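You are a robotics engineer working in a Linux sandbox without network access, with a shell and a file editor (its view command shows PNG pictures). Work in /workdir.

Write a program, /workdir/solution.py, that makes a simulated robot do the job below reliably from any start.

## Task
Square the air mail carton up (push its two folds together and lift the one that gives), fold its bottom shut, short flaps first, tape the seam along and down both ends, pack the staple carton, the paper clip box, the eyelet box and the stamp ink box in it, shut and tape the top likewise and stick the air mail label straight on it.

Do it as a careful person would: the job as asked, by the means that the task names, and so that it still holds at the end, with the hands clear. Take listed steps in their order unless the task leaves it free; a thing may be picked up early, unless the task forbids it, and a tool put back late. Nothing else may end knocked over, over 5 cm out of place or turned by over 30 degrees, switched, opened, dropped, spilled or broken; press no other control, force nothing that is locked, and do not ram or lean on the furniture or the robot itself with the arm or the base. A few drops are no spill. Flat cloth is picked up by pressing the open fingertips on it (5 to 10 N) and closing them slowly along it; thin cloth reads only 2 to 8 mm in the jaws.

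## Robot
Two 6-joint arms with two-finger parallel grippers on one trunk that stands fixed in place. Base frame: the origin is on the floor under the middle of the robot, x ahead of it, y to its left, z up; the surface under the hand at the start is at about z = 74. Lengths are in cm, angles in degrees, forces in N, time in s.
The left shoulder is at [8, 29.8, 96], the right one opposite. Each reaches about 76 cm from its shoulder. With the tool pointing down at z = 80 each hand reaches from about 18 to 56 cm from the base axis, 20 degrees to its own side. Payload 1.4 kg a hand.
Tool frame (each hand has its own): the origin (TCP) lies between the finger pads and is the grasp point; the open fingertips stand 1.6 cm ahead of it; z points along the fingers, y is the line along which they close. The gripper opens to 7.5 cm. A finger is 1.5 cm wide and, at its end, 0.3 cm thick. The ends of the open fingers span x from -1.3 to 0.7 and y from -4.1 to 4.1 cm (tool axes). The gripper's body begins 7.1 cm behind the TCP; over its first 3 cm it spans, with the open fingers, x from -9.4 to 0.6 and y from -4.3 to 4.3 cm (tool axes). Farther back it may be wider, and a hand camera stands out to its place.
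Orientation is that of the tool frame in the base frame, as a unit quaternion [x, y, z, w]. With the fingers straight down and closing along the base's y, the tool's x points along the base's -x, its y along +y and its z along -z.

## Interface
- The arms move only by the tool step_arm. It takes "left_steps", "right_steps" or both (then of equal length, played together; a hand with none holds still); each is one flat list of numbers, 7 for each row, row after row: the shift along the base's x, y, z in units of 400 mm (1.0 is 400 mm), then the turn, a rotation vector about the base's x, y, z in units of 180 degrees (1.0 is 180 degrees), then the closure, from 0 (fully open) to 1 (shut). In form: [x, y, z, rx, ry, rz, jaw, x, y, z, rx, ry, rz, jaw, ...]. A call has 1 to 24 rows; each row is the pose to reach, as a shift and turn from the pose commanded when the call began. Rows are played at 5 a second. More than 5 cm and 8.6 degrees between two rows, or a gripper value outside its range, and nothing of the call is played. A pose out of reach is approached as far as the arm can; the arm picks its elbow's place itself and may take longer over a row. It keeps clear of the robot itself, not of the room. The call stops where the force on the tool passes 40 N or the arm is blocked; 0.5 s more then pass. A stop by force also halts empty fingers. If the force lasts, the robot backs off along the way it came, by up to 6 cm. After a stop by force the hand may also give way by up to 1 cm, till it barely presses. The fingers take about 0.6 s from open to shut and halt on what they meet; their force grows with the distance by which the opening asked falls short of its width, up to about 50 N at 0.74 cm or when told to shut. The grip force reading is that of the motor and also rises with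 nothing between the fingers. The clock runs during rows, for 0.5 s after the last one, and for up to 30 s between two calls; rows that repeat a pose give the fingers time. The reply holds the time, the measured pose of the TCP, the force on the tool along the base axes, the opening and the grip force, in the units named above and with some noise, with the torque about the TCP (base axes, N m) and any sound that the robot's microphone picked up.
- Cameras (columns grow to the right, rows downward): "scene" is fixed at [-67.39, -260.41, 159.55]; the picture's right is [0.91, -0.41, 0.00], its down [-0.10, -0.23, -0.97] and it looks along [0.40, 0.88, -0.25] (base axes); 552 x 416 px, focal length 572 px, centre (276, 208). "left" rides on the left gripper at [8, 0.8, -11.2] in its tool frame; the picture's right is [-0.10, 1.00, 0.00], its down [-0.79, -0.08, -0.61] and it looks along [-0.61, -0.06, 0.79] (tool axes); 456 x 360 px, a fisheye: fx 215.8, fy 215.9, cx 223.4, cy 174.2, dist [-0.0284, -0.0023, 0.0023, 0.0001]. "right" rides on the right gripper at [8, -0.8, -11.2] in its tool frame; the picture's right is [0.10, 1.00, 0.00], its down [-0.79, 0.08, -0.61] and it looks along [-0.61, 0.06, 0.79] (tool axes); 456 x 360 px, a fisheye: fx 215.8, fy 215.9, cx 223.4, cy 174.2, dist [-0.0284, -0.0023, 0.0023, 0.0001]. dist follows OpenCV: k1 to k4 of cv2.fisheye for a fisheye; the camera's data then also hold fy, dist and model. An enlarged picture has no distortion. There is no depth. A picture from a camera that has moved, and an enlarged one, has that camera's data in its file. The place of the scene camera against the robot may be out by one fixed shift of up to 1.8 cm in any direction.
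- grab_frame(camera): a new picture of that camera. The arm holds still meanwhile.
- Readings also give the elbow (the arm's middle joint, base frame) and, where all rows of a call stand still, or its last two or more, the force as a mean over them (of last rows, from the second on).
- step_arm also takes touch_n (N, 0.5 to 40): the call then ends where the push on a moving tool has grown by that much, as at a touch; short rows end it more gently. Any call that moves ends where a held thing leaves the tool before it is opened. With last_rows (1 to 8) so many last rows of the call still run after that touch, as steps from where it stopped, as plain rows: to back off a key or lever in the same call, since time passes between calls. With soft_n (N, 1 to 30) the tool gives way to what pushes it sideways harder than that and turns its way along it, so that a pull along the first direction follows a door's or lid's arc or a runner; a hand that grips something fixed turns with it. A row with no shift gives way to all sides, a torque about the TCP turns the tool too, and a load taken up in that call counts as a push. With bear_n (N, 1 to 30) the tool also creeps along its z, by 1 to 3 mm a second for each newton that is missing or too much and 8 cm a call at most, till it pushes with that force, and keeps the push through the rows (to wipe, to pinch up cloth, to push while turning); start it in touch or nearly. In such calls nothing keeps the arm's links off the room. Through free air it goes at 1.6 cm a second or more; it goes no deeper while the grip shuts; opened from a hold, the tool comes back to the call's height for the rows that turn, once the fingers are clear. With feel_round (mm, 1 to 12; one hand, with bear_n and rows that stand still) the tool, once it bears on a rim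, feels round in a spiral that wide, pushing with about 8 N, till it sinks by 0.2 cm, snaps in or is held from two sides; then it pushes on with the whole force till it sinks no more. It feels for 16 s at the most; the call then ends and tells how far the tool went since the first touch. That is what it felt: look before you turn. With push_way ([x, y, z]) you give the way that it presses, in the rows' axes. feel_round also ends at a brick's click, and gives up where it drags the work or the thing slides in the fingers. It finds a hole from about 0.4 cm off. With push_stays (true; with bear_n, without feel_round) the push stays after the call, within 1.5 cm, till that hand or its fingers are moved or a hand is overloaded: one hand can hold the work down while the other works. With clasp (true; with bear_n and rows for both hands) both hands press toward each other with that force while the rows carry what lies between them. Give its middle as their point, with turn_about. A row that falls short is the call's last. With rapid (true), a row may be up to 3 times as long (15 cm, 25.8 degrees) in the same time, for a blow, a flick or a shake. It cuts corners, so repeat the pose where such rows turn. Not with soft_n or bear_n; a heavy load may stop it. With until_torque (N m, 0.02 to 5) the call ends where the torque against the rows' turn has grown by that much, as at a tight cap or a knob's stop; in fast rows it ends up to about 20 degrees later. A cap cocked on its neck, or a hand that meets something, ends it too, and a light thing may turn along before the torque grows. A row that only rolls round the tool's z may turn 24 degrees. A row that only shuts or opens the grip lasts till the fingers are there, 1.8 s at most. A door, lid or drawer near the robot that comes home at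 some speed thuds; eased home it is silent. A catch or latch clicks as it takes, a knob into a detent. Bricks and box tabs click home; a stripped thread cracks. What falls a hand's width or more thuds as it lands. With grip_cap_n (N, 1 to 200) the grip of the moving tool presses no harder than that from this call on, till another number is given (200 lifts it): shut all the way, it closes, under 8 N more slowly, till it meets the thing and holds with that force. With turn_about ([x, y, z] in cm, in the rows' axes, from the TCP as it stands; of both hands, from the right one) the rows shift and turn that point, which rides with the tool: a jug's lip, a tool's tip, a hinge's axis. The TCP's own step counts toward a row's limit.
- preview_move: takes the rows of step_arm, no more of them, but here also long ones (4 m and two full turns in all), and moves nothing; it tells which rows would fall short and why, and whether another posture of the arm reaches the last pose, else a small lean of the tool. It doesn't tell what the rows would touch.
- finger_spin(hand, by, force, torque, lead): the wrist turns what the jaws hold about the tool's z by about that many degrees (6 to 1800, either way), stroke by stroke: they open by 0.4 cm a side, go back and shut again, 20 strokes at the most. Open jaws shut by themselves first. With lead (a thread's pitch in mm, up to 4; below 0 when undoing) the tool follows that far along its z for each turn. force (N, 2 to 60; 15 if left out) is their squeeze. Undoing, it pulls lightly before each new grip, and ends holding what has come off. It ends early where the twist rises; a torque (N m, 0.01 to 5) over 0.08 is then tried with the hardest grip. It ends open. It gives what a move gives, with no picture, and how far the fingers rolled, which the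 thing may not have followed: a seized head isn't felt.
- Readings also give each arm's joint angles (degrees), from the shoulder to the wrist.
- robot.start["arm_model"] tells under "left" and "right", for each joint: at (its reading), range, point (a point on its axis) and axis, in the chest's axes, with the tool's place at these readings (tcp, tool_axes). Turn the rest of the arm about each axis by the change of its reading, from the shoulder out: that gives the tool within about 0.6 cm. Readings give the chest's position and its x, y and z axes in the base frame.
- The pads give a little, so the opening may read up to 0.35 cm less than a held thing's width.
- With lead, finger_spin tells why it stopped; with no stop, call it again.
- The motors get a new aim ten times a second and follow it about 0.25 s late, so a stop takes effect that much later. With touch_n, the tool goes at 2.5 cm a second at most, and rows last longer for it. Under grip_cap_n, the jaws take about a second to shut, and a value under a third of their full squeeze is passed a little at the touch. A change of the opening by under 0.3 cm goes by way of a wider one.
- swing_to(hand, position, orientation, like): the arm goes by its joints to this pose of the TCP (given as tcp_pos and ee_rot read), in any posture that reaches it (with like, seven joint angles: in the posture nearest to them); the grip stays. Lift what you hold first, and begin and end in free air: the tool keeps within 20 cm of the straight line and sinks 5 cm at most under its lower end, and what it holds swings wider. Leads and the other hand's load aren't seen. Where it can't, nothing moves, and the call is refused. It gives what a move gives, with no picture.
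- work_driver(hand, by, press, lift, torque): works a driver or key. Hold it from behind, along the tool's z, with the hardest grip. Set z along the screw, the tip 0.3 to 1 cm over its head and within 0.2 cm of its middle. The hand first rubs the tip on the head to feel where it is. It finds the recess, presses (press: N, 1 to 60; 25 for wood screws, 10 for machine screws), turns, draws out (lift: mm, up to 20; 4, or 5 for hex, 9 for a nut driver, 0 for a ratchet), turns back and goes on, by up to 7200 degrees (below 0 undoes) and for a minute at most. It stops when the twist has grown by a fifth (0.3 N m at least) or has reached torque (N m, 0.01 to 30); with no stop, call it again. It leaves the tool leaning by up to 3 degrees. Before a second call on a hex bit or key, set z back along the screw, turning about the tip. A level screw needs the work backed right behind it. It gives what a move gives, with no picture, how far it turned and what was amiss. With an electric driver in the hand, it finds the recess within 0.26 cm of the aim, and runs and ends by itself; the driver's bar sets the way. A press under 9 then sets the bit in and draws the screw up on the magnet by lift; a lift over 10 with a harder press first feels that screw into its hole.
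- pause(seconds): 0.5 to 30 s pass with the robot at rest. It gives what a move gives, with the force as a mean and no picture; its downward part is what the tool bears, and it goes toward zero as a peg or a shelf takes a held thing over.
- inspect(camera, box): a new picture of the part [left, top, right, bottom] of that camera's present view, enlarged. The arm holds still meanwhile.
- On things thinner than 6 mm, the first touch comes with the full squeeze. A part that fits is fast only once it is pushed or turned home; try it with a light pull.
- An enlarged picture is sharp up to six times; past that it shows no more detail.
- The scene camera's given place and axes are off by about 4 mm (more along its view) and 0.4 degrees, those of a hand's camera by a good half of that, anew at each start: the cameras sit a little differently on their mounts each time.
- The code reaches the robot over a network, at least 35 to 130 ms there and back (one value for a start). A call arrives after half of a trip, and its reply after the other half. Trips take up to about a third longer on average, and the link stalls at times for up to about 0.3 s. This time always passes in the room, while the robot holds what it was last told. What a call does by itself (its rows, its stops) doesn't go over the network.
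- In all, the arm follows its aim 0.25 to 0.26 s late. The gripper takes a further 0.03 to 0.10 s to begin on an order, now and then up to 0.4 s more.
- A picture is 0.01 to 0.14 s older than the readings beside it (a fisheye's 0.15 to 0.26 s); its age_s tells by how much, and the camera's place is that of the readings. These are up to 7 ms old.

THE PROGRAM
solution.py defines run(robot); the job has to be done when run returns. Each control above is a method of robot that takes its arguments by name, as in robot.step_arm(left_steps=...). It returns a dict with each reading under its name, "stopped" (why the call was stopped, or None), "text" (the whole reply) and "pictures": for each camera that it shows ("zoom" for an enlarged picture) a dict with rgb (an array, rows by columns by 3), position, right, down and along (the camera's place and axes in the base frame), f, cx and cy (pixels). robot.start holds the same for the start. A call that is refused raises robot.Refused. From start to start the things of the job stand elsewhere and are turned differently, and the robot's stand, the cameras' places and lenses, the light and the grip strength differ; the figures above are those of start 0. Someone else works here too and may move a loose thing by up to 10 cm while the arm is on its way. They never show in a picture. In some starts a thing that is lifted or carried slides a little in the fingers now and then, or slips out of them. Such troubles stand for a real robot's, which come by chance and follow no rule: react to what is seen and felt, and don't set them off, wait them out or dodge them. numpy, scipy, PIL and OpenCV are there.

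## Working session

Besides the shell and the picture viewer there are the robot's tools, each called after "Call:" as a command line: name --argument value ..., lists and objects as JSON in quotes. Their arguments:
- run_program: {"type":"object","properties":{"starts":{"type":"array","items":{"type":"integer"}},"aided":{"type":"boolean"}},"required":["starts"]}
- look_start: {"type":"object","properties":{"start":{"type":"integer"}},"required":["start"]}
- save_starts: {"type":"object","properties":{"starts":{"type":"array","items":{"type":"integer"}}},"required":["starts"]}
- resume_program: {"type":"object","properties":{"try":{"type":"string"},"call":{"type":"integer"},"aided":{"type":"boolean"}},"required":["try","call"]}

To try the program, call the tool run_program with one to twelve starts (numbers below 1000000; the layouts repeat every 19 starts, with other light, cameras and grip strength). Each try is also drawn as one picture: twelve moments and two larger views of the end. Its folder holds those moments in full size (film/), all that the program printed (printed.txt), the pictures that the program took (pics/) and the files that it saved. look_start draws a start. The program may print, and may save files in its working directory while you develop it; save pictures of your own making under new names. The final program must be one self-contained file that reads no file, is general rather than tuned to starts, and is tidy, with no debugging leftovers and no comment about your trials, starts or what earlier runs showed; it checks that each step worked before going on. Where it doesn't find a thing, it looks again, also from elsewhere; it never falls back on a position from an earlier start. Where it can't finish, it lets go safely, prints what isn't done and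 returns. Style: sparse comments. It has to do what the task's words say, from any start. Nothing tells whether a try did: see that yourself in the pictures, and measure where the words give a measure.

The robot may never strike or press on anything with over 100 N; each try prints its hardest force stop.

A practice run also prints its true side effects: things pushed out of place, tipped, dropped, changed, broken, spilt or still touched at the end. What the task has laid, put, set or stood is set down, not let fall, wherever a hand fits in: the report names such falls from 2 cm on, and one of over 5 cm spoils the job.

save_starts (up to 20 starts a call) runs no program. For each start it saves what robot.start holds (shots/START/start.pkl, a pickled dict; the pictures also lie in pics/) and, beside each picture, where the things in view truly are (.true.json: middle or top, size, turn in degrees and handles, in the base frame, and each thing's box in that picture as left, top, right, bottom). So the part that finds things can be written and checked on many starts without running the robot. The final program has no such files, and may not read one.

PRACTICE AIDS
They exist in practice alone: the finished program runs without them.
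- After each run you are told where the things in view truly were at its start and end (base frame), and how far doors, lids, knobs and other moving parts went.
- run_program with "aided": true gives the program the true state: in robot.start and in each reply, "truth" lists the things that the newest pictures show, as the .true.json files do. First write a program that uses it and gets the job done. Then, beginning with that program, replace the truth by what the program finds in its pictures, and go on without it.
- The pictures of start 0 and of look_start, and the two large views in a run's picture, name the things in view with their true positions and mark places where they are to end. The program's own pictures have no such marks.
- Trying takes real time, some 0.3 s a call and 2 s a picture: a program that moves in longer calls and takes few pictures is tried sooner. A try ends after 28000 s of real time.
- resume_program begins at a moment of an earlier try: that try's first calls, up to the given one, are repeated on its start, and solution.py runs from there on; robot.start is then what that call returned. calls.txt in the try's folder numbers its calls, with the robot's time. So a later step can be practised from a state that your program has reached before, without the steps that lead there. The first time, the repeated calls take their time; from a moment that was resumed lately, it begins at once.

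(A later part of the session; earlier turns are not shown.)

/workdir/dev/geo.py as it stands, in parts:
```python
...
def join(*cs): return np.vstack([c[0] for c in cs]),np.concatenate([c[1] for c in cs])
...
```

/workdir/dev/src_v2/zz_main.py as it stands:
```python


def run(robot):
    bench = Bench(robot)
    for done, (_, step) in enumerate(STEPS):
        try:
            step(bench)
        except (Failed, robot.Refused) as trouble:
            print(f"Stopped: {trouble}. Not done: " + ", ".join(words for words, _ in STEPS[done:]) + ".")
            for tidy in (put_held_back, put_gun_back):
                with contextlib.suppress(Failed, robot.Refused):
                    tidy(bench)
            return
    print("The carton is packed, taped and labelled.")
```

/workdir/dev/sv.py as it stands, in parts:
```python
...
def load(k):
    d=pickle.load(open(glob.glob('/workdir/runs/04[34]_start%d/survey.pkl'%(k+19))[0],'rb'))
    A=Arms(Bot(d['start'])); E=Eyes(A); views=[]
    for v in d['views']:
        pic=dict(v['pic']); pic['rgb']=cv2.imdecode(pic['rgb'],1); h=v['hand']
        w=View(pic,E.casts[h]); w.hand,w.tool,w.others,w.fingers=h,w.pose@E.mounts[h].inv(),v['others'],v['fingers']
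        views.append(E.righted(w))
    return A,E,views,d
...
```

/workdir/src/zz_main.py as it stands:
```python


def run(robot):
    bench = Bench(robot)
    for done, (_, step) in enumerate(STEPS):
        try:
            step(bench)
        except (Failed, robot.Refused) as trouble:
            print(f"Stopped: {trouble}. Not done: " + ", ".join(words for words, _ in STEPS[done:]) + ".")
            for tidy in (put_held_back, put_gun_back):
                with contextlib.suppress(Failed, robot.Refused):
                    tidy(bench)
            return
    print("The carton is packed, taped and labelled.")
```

```bash
cd /workdir && python - <<'EOF'
import pickle,numpy as np,itertools
O=pickle.load(open('/tmp/p0.pkl','rb'))+pickle.load(open('/tmp/p1.pkl','rb'))
def kind(o):
    t=o['t']['tilt']; t=min(t,180-t); 
    if abs(o['dz'])<.15: return 0
    if t<10: return 3
    if t>85: return 1
    return 4
for bonus in ((1.15,1,1,0,0),(1.5,1.3,1.3,1.3,1),(1.8,1.4,1.4,1.4,1),(2,1.5,1.5,1.7,1),(1.6,1.2,1.2,1.4,1)):
    M=np.zeros((5,6),int); bad=[]
    for o in O:
        k=int(np.argmax([f[0]*f[1]*b for f,b in zip(o['fits'],bonus)])); f=o['fits'][k]
        if f[0]<.42 or f[1]<14: k=5
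        M[kind(o),1 if k==2 else k]+=1
        if kind(o)==0 and k: bad.append((o['run'][-2:],o['n'],o['b'][:4],k,round(o['near'],1),' '.join('%.2f/%d'%f[:2] for f in o['fits'])))
    print(bonus); print(M[[0,1,3,4]][:,[0,1,3,4,5]])
for b in bad: print(*b)
EOF
```

```text
(1.15, 1, 1, 0, 0)
[[72  2  0  0 21]
 [ 0 11  0  0  0]
 [10  4  0  0  5]
 [ 4  1  0  0 12]]
(1.5, 1.3, 1.3, 1.3, 1)
[[67  2  1  7 18]
 [ 0  9  0  2  0]
 [ 0  0 15  2  2]
 [ 2  0  0  8  7]]
(1.8, 1.4, 1.4, 1.4, 1)
[[70  1  0  4 20]
 [ 1  9  0  1  0]
 [ 0  0 16  1  2]
 [ 2  0  0  8  7]]
(2, 1.5, 1.5, 1.7, 1)
[[70  1  0  3 21]
 [ 2  9  0  0  0]
 [ 0  0 17  0  2]
 [ 2  0  1  7  7]]
(1.6, 1.2, 1.2, 1.4, 1)
[[68  1  1  6 19]
 [ 1  8  0  2  0]
 [ 0  0 16  1  2]
 [ 2  0  0  8  7]]
19 87 stam 4 4.3 0.52/25 0.52/25 0.24/9 0.52/25 0.73/36
19 120 stam 4 5.4 0.52/26 0.52/26 0.21/9 0.57/28 0.77/36
19 120 eyel 4 5.4 0.44/11 0.28/7 0.31/8 0.34/10 0.56/15
19 171 pape 5 11.3 0.11/1 0.14/1 0.10/1 0.00/0 0.00/0
19 187 stap 4 12.4 0.47/15 0.45/15 0.25/9 0.47/15 0.76/22
22 120 eyel 3 14.6 0.66/21 0.55/18 0.50/18 0.70/23 0.71/22
22 268 stap 5 0.9 0.39/18 0.25/11 0.30/13 0.37/17 0.49/22
22 325 stap 5 0.9 0.00/0 0.00/0 0.00/0 0.00/0 0.00/0
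35 162 stam 4 14.6 0.56/27 0.56/27 0.25/11 0.56/27 0.73/35
35 239 stap 5 2.4 0.33/13 0.17/7 0.24/9 0.26/10 0.39/13
35 256 stap 5 2.4 0.34/13 0.28/11 0.20/8 0.30/12 0.36/13
35 268 stap 4 2.3 0.28/11 0.25/10 0.24/9 0.24/9 0.42/14
35 500 stap 5 2.9 0.41/15 0.23/9 0.18/7 0.29/12 0.29/11
26 85 eyel 5 11.4 0.72/13 0.55/11 0.56/10 0.47/8 0.65/13
26 149 eyel 5 1.1 0.39/14 0.41/12 0.32/11 0.26/10 0.32/12
26 283 eyel 1 1.7 0.43/12 0.52/14 0.39/11 0.46/13 0.54/15
26 312 eyel 5 2.9 0.00/0 0.00/0 0.00/0 0.00/0 0.00/0
26 315 eyel 5 2.9 0.83/10 0.79/11 0.43/6 0.79/11 0.79/11
26 325 eyel 5 2.9 0.00/0 0.00/0 0.00/0 0.00/0 0.00/0
26 328 eyel 5 2.9 0.83/10 0.67/8 0.43/6 0.64/9 0.79/11
28 137 pape 5 5.1 0.41/16 0.23/9 0.25/10 0.37/15 0.42/17
28 226 pape 5 12.1 0.58/7 0.60/6 0.60/6 0.60/6 0.60/6
33 98 eyel 5 1.1 0.12/4 0.12/4 0.14/4 0.09/3 0.09/3
33 135 eyel 5 4.8 0.28/9 0.18/6 0.21/7 0.30/10 0.38/12
33 352 pape 5 2.1 0.18/3 0.21/3 0.14/2 0.08/1 0.10/1
33 383 pape 5 4.0 0.30/3 0.33/5 0.33/4 0.14/3 0.22/4
33 401 pape 5 6.4 0.50/8 0.50/5 0.42/5 0.39/7 0.44/8
```

```bash
cd /workdir; ls; wc -l src/*.py; cat final.sh mk.sh
```

```text
__pycache__
dev
dry.sh
final.sh
lg.sh
mk.sh
mont.py
pics
runs
shots
show.sh
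solution.py
src
start0
tools_truth.py
   345 src/a_core.py
   105 src/b_things.py
   176 src/c_room.py
   287 src/d_eyes.py
   121 src/e_bench.py
   305 src/f_carry.py
   241 src/g_carton.py
   138 src/h_fold.py
   160 src/i_tape.py
    79 src/j_pack.py
   126 src/k_label.py
    20 src/y_run.py
   282 src/z_dev.py
    14 src/zz_main.py
  2399 total
#!/bin/bash
cd /workdir; cat src/[a-y]*.py src/zz_main.py > solution.py; python3 -m py_compile solution.py && echo built final
#!/bin/bash
# usage: mk.sh files...  -> solution.py = src/[a-y]*.py + dev aids + the files
cd /workdir; cat src/[a-y]*.py src/z_dev.py "$@" > solution.py; python3 -m py_compile solution.py && echo built
```

```bash
cd /workdir; cat src/d_eyes.py
```

```text
# ---------------------------------------------------------------- fitting things to pictures

EDGES = np.array([np.roll((0, a, b), k) for k in range(3) for a in (-1, 1) for b in (-1, 1)], float)
EDGE_WAYS = np.repeat(np.eye(3), 4, axis=0)
VIEW_DOUBT = vec(0.15, 0.15, 0.15, 0.25, 0.25, 0.25)
GRAIN = 0.12
OWN_WRIST = np.s_[300:355, 195:255]
FROM_AFAR = (30, 20, 14, 9, 6, 4, 3)


def shades(rgb):
    """Warmth, greenness and lightness of each pixel, as logarithms."""
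    r, g, b = np.moveaxis(np.log(cv2.GaussianBlur(rgb.astype(np.float32), (0, 0), 0.8) + 6), 2, 0)
    return r - b, g - (r + b) / 2, (r + g + b) / 3


def colour_cast(rgb):
    """The warmth and greenness that a hand camera gives to grey: that of its own wrist, and of all that looks like it."""
    warm, green, light = shades(rgb)
    cast = [np.median(shade[OWN_WRIST]) for shade in (warm, green)]
    for _ in range(3):
        grey = (np.abs(warm - cast[0]) < 0.17) & (np.abs(green - cast[1]) < 0.08) & (light > 3.3)
        weight = np.exp(light[grey]) ** 2
        cast = [np.average(shade[grey], weights=weight) for shade in (warm, green)]
    return cast


def entry(boxes, eye, rays):
    """How far along each ray each box begins; infinite where it is missed."""
    inverse = np.linalg.inv(boxes[:, :, :3])
    start = np.einsum("bij,bj->bi", inverse, eye - boxes[:, :, 3])
    way = np.einsum("bij,nj->nbi", inverse, rays) + 1e-12
    near, far = (-np.sign(way) - start) / way, (np.sign(way) - start) / way
    near, far = near.max(axis=2), far.min(axis=2)
    return np.where((near < far) & (far > 0), near, np.inf)


class View:
    """A picture, its colour classes, its camera, and the balls that may hide things from it."""

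    def __init__(self, picture, cast, balls=NOTHING):
        self.lens, self.balls = picture, balls
        self.pose = Pose(picture["position"], np.column_stack([picture[k] for k in ("right", "down", "along")]))
        self.rgb = picture["rgb"]
        warm, green, light = shades(picture["rgb"])
        warm, green = warm - cast[0], green - cast[1]
        table = (warm < -0.18) & (warm > -0.6) & (np.abs(green) < 0.1) & (light > 3.3)
        level = np.median(light[table]) if table.sum() > 300 else 4.4
        lit, plain = light > 2.9, np.abs(green) < 0.12
        self.masks = {"table": table & (light > level - 0.6),
                      "card": lit & (warm > 0.2) & (green < 0.06 + 0.2 * warm),
                      "orange": lit & (warm > 0.8) & (green > -0.08) & (green < 0.22 * warm),
                      "yellow": (warm > 0.55) & (green > 0.25 * warm) & (light > level - 0.7),
                      "green": lit & (green > 0.16) & (warm < 0.15), "purple": lit & (green < -0.16) & (warm < 0.05),
                      "red": lit & (green < -0.16) & (warm > 0.35), "blue": lit & (warm < -0.62),
                      "white": (light > level + 0.2) & (np.abs(warm) < 0.35),
                      "dark": light < level + 0.2, "black": plain & (light < level - 0.45) & (np.abs(warm) < 0.16) | ~lit}
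        self.masks = {name: mask * np.uint8(255) for name, mask in self.masks.items()}

    def pixels(self, points):
        x, y, z = np.moveaxis((points - self.pose.p) @ self.pose.R, -1, 0)
        lens = self.lens
        if lens.get("model") == "fisheye":
            r = np.hypot(x, y) + 1e-9
            angle = np.minimum(np.arctan2(r, z), 1.5)
            scale = angle * np.polyval([*lens["dist"][::-1], 1], angle ** 2) / r
        else:
            scale = 1 / np.maximum(z, 1e-3)
        return np.stack([lens["cx"] + lens["f"] * x * scale, lens["cy"] + lens["f"] * y * scale], -1)

    def rays(self, pixels):
        lens = self.lens
        xy = (np.array(pixels, float) - (lens["cx"], lens["cy"])) / lens["f"]
        r = np.linalg.norm(xy, axis=-1, keepdims=True) + 1e-9
        angle = np.arctan(r)
        if lens.get("model") == "fisheye":
            for _ in range(4):
                angle = r / np.polyval([*lens["dist"][::-1], 1], angle ** 2)
        return np.concatenate([xy / r * np.sin(angle), np.cos(angle)], -1) @ self.pose.R.T

    def read(self, image, pixels):
        pixels = pixels.astype(np.float32)
        values = cv2.remap(image, pixels[..., 0], pixels[..., 1], cv2.INTER_LINEAR, borderMode=cv2.BORDER_REPLICATE)
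        return values / 255

    def shows(self, points):
        """Which points lie in the picture with no part of the robot before them."""
        pixels, rays = self.pixels(points), points - self.pose.p
        depth = np.linalg.norm(rays, axis=1)
        inside = np.all((pixels > 2) & (pixels < np.array(self.rgb.shape[1::-1]) - 3), axis=1)
        if self.lens.get("model") == "fisheye":
            inside &= np.linalg.norm(pixels - (self.lens["cx"], self.lens["cy"]), axis=1) < 218
        offsets = self.balls[:, :3] - self.pose.p
        along = (rays / depth[:, None]) @ offsets.T
        hit = ((offsets ** 2).sum(axis=1) - along ** 2 < self.balls[:, 3] ** 2) & (along > 0) & (along < depth[:, None] + 1)
        return inside & ~hit.any(axis=1)

    def outline(self, colours, boxes, spacing=5):
        """Points on the thing's visible outline: box number, place in that box, point, and a pixel's step outward."""
        eye, boxes = self.pose.p, boxes[:len(colours)]
        seen_from = np.einsum("bij,bj->bi", np.linalg.inv(boxes[:, :, :3]), eye - boxes[:, :, 3])
        which, edge = np.nonzero((seen_from[:, None] * EDGES > 1).sum(axis=2) == 1)
        ways = np.einsum("nij,nj->ni", boxes[which, :, :3], EDGE_WAYS[edge])
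        rays = np.einsum("nij,nj->ni", boxes[which, :, :3], EDGES[edge]) + boxes[which, :, 3] - eye
        span = 2 * self.lens["f"] * np.linalg.norm(np.cross(ways, rays), axis=1) / (rays ** 2).sum(axis=1)
        count = np.minimum(np.round(span / spacing + 0.1), 40).astype(int)
        t = np.concatenate([(2 * np.arange(n) + 1) / max(n, 1) - 1 for n in count] + [[]])
        which, edge, ways = (np.repeat(a, count, axis=0) for a in (which, edge, ways))
        local = EDGES[edge] + t[:, None] * EDGE_WAYS[edge]
        arms = np.einsum("nij,nj->ni", boxes[which, :, :3], local)
        points = arms + boxes[which, :, 3]
        out = np.cross(ways, points - eye)
        grain = np.maximum(np.linalg.norm(points - eye, axis=1) / self.lens["f"], GRAIN)
        out *= (np.sign((out * arms).sum(axis=1)) * grain / np.linalg.norm(out, axis=1))[:, None]
        hits = entry(boxes, eye, points + 0.7 * out - eye)
        alike = colours[which][:, None] == colours
        keep = ~(np.isfinite(hits) & (alike | (hits < 0.985))).any(axis=1) & self.shows(points)
        return which[keep], local[keep], points[keep], out[keep]

    def edges(self, colours, points, out, reach):
        """How many pixels outward each point's colour ends: very many if nowhere, not a number if it is hidden."""
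        steps = np.arange(-reach - 4, reach + 5)
        pixels = self.pixels(points[:, None] + steps[:, None] * out[:, None])
        inside = np.zeros(pixels.shape[:2])
        for colour in set(colours):
            inside[colours == colour] = self.read(self.masks[colour], pixels[colours == colour])
        sums = np.cumsum(inside, axis=1)
        drop = (2 * sums[:, 3:-5] - sums[:, :-8] - sums[:, 6:-2]) / 3
        best = np.argmax(drop * (1 - 0.35 * np.abs(steps[4:-4]) / reach), axis=1)
        rows = np.arange(len(points))
        rgb = self.read(self.rgb, pixels)[rows[:, None], best[:, None] + np.arange(8)]
        near, far = rgb[:, :2].mean(axis=1), rgb[:, 6:].mean(axis=1)
        share = np.einsum("nki,ni->nk", rgb[:, 1:7] - far[:, None], near - far) / (((near - far) ** 2).sum(axis=1)[:, None] + 1e-5)
        found = steps[4:-4][best] - 3.5 + np.clip(share, -0.2, 1.2).sum(axis=1)
        dark = self.read(self.masks["black"], pixels)[rows[:, None], best[:, None] + np.arange(5, 8)].mean(axis=1)
        hidden = (dark > 0.5) & (colours != "white") | ~self.shows(points + (found + 2)[:, None] * out)
        return np.where(drop[rows, best] < 0.55, 1e3, np.where(hidden, np.nan, found))

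    def moved(self, by):
        view = copy.copy(self)
        view.pose = Pose(self.pose.p + by[:3], turn(by[3:]) @ self.pose.R)
        return view


class Fit:
    """Moves things, each within its spreads, and cameras, within their doubt, till outlines and pictures agree."""

    def __init__(self, things, spreads, views, reaches=(20, 14, 9, 6, 4, 3), doubt=None, twists=0):
        doubt = np.diag(np.tile(VIEW_DOUBT, len(views)) ** 2) if doubt is None else doubt
        spreads = [np.pad(np.array(s, float), (0, 6 + len(t.shape) - len(s))) for s, t in zip(spreads, things)]
        starts = np.cumsum([0] + [len(s) for s in spreads] + [6] * len(views))
        parts = [slice(a, b) for a, b in zip(starts, starts[1:])]
        prior = block_diag(np.diag(np.maximum(np.concatenate(spreads), 1e-4) ** -2), np.linalg.inv(doubt))
        x = np.zeros(starts[-1])
        x[starts[len(things)]:] = twists
        for reach in reaches:
            rows, misses, owners, colours = [np.zeros((0, len(x)))], [[]], [[]], [np.zeros(0, str)]
            for i, first in enumerate(things):
                thing = first.stepped(x[parts[i]])
                boxes = thing.boxes()
                bends = {k: thing.stepped(np.eye(len(spreads[i]))[k]).boxes() - boxes
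                         for k in np.flatnonzero(spreads[i]) if k > 5}
                for part, view in zip(parts[len(things):], views):
                    view = view.moved(x[part])
                    which, local, points, out = view.outline(thing.colours, boxes)
                    if len(which) < 4:
                        continue
                    miss = view.edges(thing.colours[which], points, out, reach)
                    normal, row = out / (out ** 2).sum(axis=1)[:, None], np.zeros((len(which), len(x)))
                    row[:, part] = -np.hstack([normal, np.radians(np.cross(points - view.pose.p, normal))])
                    row[:, starts[i]:starts[i] + 6] = np.hstack([normal, np.radians(np.cross(points - thing.pose.p, normal))])
                    for k, bend in bends.items():
                        row[:, starts[i] + k] = np.einsum("ni,nij,nj->n", normal, bend[which], np.c_[local, np.ones(len(local))])
                    seen = np.isfinite(miss)
                    rows.append(row[seen])
                    misses.append(miss[seen])
                    owners.append(np.full(seen.sum(), i))
                    colours.append(thing.colours[which][seen])
            rows, misses, owners, colours = map(np.concatenate, (rows, misses, owners, colours))
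            step = np.zeros(len(x))
            for slack in (1.2, 0.6, 0.35, 0.25):
                weights = 0.5 / (1 + ((misses - rows @ step) / max(slack * reach, 1.0)) ** 2) ** 2
                information = rows.T @ (rows * weights[:, None]) + prior
                step = np.linalg.solve(information, rows.T @ (weights * misses) - prior @ x)
            x = x + step
        close = np.abs(misses - rows @ step) < 1.5
        self.things = [thing.stepped(x[part]) for thing, part in zip(things, parts)]
        self.twists = x[starts[len(things)]:]
        self.errors = [np.sqrt(np.diag(np.linalg.inv(information)))[part] for part in parts[:len(things)]]
        self.counts = [close[owners == i].sum() for i in range(len(things))]
        self.shares = [min(close[mine].sum() / (mine.sum() + 2) for mine in (owners == i) & (colours == np.unique(t.colours)[:, None]))
                       for i, t in enumerate(things)]
        self.thing, self.error, self.count, self.share = self.things[0], self.errors[0], self.counts[0], self.shares[0]
        self.sure = all(n >= 14 and share >= t.sure for t, n, share in zip(things, self.counts, self.shares))


def probed(views, spots, R, probes):
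    """For each spot, how well all probes (points, colours) of a thing that stands there meet their colours.

    Views that show the bare table in the place of the first probe count against the spot."""
    score, bare = 0.0, 1.0
    for view in views:
        shares = []
        for points, colours in [*probes, (probes[0][0], ["table"])]:
            pixels = view.pixels(spots[:, None] + np.array(points, float) @ R.T)
            inside = np.all((pixels > 0) & (pixels < np.array(view.rgb.shape[1::-1]) - 1), axis=2)
            shares.append(np.mean(inside * np.max([view.read(view.masks[c], pixels) for c in colours], axis=0), axis=1))
        score, bare = score + np.prod(shares[:-1], axis=0), bare + shares[-1]
    return score / bare


def find(thing, spread, views, radius, yaws, step=1.5, tries=3, doubt=None):
    """The best fit of the thing within the radius of its pose, turned by one of the yaws."""
    marks = np.arange(-(radius // step), radius // step + 1) * step
    spots = thing.pose.p + [(x, y, 0) for x in marks for y in marks if np.hypot(x, y) <= radius]
    spots = spots[(spots[:, 0] > 10) & (spots[:, 0] < 95)]
    turns = [rot(Z, yaw) @ thing.pose.R for yaw in yaws]
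    probes = thing.probes or [(np.concatenate([b[:, 3] + 0.7 * EDGES[::3] @ b[:, :3].T for b in thing.build(thing.shape)]),
                               thing.colours[:1])]
    if len(spots) > 400:
        spots = spots[np.argsort(-np.max([probed(views, spots, R, probes) for R in turns[::3]], axis=0))[:200]]
    scores = np.array([probed(views, spots, R, probes) for R in turns])
    fits = []
    for _ in range(tries):
        k, i = np.unravel_index(np.argmax(scores), scores.shape)
        fits.append(Fit([thing.at(Pose(spots[i], turns[k]))], [spread], views, doubt=doubt))
        scores[np.ix_(np.abs(wrap(np.array(yaws) - yaws[k])) < 25, np.linalg.norm(spots - spots[i], axis=1) < 4)] = -1e9
        if fits[-1].share > 0.85:
            break
    return max(fits, key=lambda fit: fit.count * fit.share)


def locate(thing, spread, views, radius, yaws):
    """The thing's fit where it should be, or else the best one round about, on whichever side it lies."""
    fit = Fit([thing], [spread], views)
    if radius and not fit.sure:
        fit = find(thing, spread, views, radius, yaws)
    if fit.share > 0.75:
        return fit
    fits = [fit] + [find(side.at(fit.thing.pose), spread, views, 4, range(0, 180, 20), 1.0) for side in thing.sides]
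    return max(fits, key=lambda fit: fit.count * fit.share * (1.15 if lies_flat(fit.thing) else 1)) if thing.sides else fit


class Eyes:
    """Takes pictures and sets their cameras where they truly are."""

    def __init__(self, arms):
        self.arms, pictures = arms, arms.robot.start["pictures"]
        self.casts = {h: colour_cast(pictures[h]["rgb"]) for h in HANDS}
        self.mounts = {h: arms.read(h).inv() @ View(pictures[h], self.casts[h]).pose for h in HANDS}

    def view(self, hand, held=NOTHING):
        for _ in range(4):
            view = View(self.arms.robot.grab_frame(camera=hand)["pictures"][hand], self.casts[hand])
            view.hand, view.tool = hand, view.pose @ self.mounts[hand].inv()
            if view.tool.near(self.arms.read(hand), 0.3, 0.3):
                break
            self.arms.wait(0.7)
        other = arm_balls(OTHER[hand], self.arms.pose(OTHER[hand]), self.arms.width(OTHER[hand]))
        view.others = np.vstack([other, held]) + (0, 0, 0, 1)
        view.fingers = hand_balls(hand, round(self.arms.width(hand), 1))[6:] + (0, 0, 0, 0.6)
        return self.righted(view)

    def righted(self, view):
        flaws, view = self.arms.flaws[view.hand], copy.copy(view)
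        tool = flaws.true(view.tool)
        view.pose = tool @ self.mounts[view.hand] @ flaws.seat
        view.balls = np.vstack([placed(tool, view.fingers), view.others])
        return view

    def calibrate(self, things, spreads, views, reaches):
        """Fits the things together with both arms' flaws."""
        arms = self.arms
        known = np.concatenate([arms.flaws[h].values for h in HANDS])
        arms.flaws = {h: Flaws(h) for h in HANDS}
        views = [self.righted(view) for view in views]
        levers = np.vstack([np.kron([view.hand == h for h in HANDS], arms.flaws[view.hand].levers(view.tool, view.pose))
                            for view in views])
        variances = np.tile(Flaws.SPREAD, 2) ** 2
        doubt = levers * variances @ levers.T + 0.4 * np.diag(np.tile(VIEW_DOUBT, len(views)) ** 2)
        fit = Fit(things, spreads, views, reaches, doubt, levers @ known)
        values = variances * (levers.T @ np.linalg.solve(doubt, fit.twists))
        arms.flaws = {h: Flaws(h, part) for h, part in zip(HANDS, np.split(values, 2))}
        arms.want = {h: arms.pose(h) for h in HANDS}
        return fit
```

```bash
cd /workdir; cat src/e_bench.py
```

```text
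# ---------------------------------------------------------------- keeping track of the things

SURVEY = ((28, 36, 102, 0, 80), (38, 34, 107, 0, 60), (31, 20, 104, -52, 68), (37, 33, 90, -1, 50, 48, 12),
          (41, 16, 89, -3, 86, -7, 105), (40, 14, 90, 16, 35, 12, 81), (36, 18, 87, -23, 101, 19, -103),
          (34, 15, 98, -5, 26, 41, -96))
LOOKOUTS = ((29, 32, 101, -27, 72), (28, 36, 102, 0, 80), (38, 34, 107, 0, 60), (27, 22, 105, -45, 62))
LYING = np.column_stack([Y, Z, X])
ON_TABLE = (3, 3, 0, 0, 0, 10)
GUN_HEIGHT, LABEL_HEIGHT = TABLE + 2.9, TABLE + 7.5


def mottle(views, points):
    """How much the colour changes along a row of points."""
    total = 0.0
    for view in views:
        red, _, blue = view.read(view.rgb, view.pixels(points)[None])[0].T
        total += np.abs(np.diff((red - blue)[view.shows(points)])).sum()
    return total


class Bench:
    """The arms, the eyes and what is known of the table."""

    def __init__(self, robot):
        self.arms = Arms(robot)
        self.room, self.eyes = Room(self.arms), Eyes(self.arms)
        self.things, self.carried, self.grips = self.room.things, {}, {}
        self.near = self.left_end = self.right_end = self.spot = self.flat_spot = self.gun_home = self.gun_park = None

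    def views(self, hands=HANDS, hiding=HANDS):
        held = np.vstack([NOTHING] + [placed(self.arms.pose(h), self.room.held[h]) for h in hiding])
        return [self.eyes.view(h, held) for h in hands]

    def look_from(self, place, hands=HANDS):
        hands = [h for h in hands if not len(self.room.held[h])]
        self.room.travel(**{h: stance(h, *place) for h in hands}, opening=0, hold=1)
        return self.views(hands)

    def survey(self):
        """Finds the things and, from how they look out of many postures, the arms' flaws."""
        wanted = {"gun": (GUN.at(Pose((50, -20, GUN_HEIGHT))), range(-180, 180, 12)),
                  "label": (LABEL.at(Pose((55, -25, LABEL_HEIGHT))), range(-80, 81, 10)),
                  "poster": (POSTER.at(Pose((60, 0, TABLE))), range(-30, 31, 10)),
                  **{name: (small_box(name).at(Pose((45, 20, TABLE))), range(0, 180, 20)) for name in BOXES}}
        for places in (SURVEY, LOOKOUTS[::-1] + SURVEY[3:], SURVEY):
            views = [view for place in places for view in self.look_from(place)]
            carton = find(FLAT_CARTON.at(Pose((42, 14, TABLE + 7.38), LYING)), ON_TABLE, views[:6], 40, range(-90, 90, 10),
                          step=2.5, doubt=np.diag(np.tile((0.6, 0.6, 0.6, 2, 2, 2), 6) ** 2)).thing
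            carton = self.eyes.calibrate([carton], [ON_TABLE], views, (40, 30, 20, 14, 9, 6)).thing
            views = [self.eyes.righted(view) for view in views]
            bottom, top = (mottle(views, carton.pose @ lattice(np.linspace(-23, 9, 80), (-6.2,), (z,))) for z in (-4.3, 4.3))
            if top > bottom:
                carton = carton.at(carton.pose.turned(Z, 180, carton.pose @ (-7, 0, 0)))
            found = {"carton": carton}
            for name, (thing, yaws) in wanted.items():
                found[name] = find(thing, ON_TABLE, views[:8], 55, yaws).thing
            fit = self.eyes.calibrate(list(found.values()), [ON_TABLE] * len(found), views, (12, 9, 6, 4, 3))
            if fit.sure:
                self.things.update(zip(found, fit.things))
                return self.map_table([self.eyes.righted(view) for view in views[:8]])
        raise Failed("not all things were found")

    def map_table(self, views):
        xs, ys = np.arange(8.0, 50), np.arange(-85.0, 86)
        rows = [lattice((x,), ys, (TABLE,)) for x in xs]
        seen = np.array([np.max([v.shows(row) * v.read(v.masks["table"], v.pixels(row)[None])[0] for v in views], axis=0)
                         for row in rows])
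        first = np.argmax(seen[:, np.abs(ys) < 55].mean(axis=1) > 0.45)
        ends = ys[seen[first + 3:first + 15].mean(axis=0) > 0.5]
        self.near, self.right_end, self.left_end = xs[first], ends[0], ends[-1]
        self.room.fixed = {"table": [box((self.near + 37, 0, TABLE - 2), (76, 180, 4))],
                           "walls": [box((self.near + 76, 0, 100), (2, 180, 80)), box((50, self.left_end + 1, 100), (120, 2, 80))],
                           "feeder": FEEDER.at(self.things["label"].pose).boxes(),
                           "stand": POSTER_STAND.at(self.things["poster"].pose).boxes()}
        self.room.halfway["left"] = HOME["left"].shifted(max(self.near - 20, 0) * X)
        foot = self.things["poster"].pose @ lattice((0,), np.linspace(-21, 21, 43), (0,))
        far = foot[np.abs(foot[:, 1]) < 13, 0].min(initial=99)
        self.spot = vec(min(max(42, self.near + 13), far - 14.5), 2, TABLE)

    def see(self, name, views, spread=ON_TABLE, radius=13, yaws=range(-45, 46, 15)):
        """Whether the views show the thing where it should be or round about; notes its place."""
        fit = locate(self.things[name], spread, views, radius, yaws)
        if fit.sure:
            self.things[name] = fit.thing
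        return fit.sure

    def seek(self, name, spread=ON_TABLE, others=()):
        """Looks for the thing, as it should be or in one of these other states, from one lookout after the other."""
        views, states = [], [self.things[name], *others]
        for place in LOOKOUTS:
            views += self.look_from(place)
            for reach in [(13, range(-45, 46, 15)), (55, range(-180, 180, 15))][:1 + (place != LOOKOUTS[0])]:
                fit = max((locate(state, spread, views, *reach) for state in states), key=lambda fit: fit.share)
                if fit.sure:
                    self.things[name] = fit.thing
                    return views
        raise Failed(f"the {name} is not to be seen")

    def hover(self, name, plan, opening, spread=ON_TABLE):
        """Takes the hands to the poses that plan() gives for the thing; says whether it is still where it was."""
        before, goals = self.things[name], plan()
        self.room.travel(**goals, opening=opening, hold=1)
        views = self.views(HANDS if name == "carton" else goals)
        if not (self.see(name, views, spread) and before.pose.near(self.things[name].pose, 1.5, 5)):
            self.seek(name, spread)
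        if not before.pose.near(self.things[name].pose, 2.5, 8):
            return False
        goals = plan()
        if not all(goal.near(self.arms.want[h], 2.5, 10) for h, goal in goals.items()):
            self.room.travel(**goals, opening=opening)
        return True

    def follow(self, name, plan, opening, spread=ON_TABLE):
        """Hovers over the thing, wherever it has been moved to."""
        if not any(self.hover(name, plan, opening, spread) for _ in range(4)):
            raise Failed(f"the {name} does not stay where it is seen")

    def both(self, path, **options):
        return self.arms.move(**{h: path(h) for h in HANDS}, **options)
```

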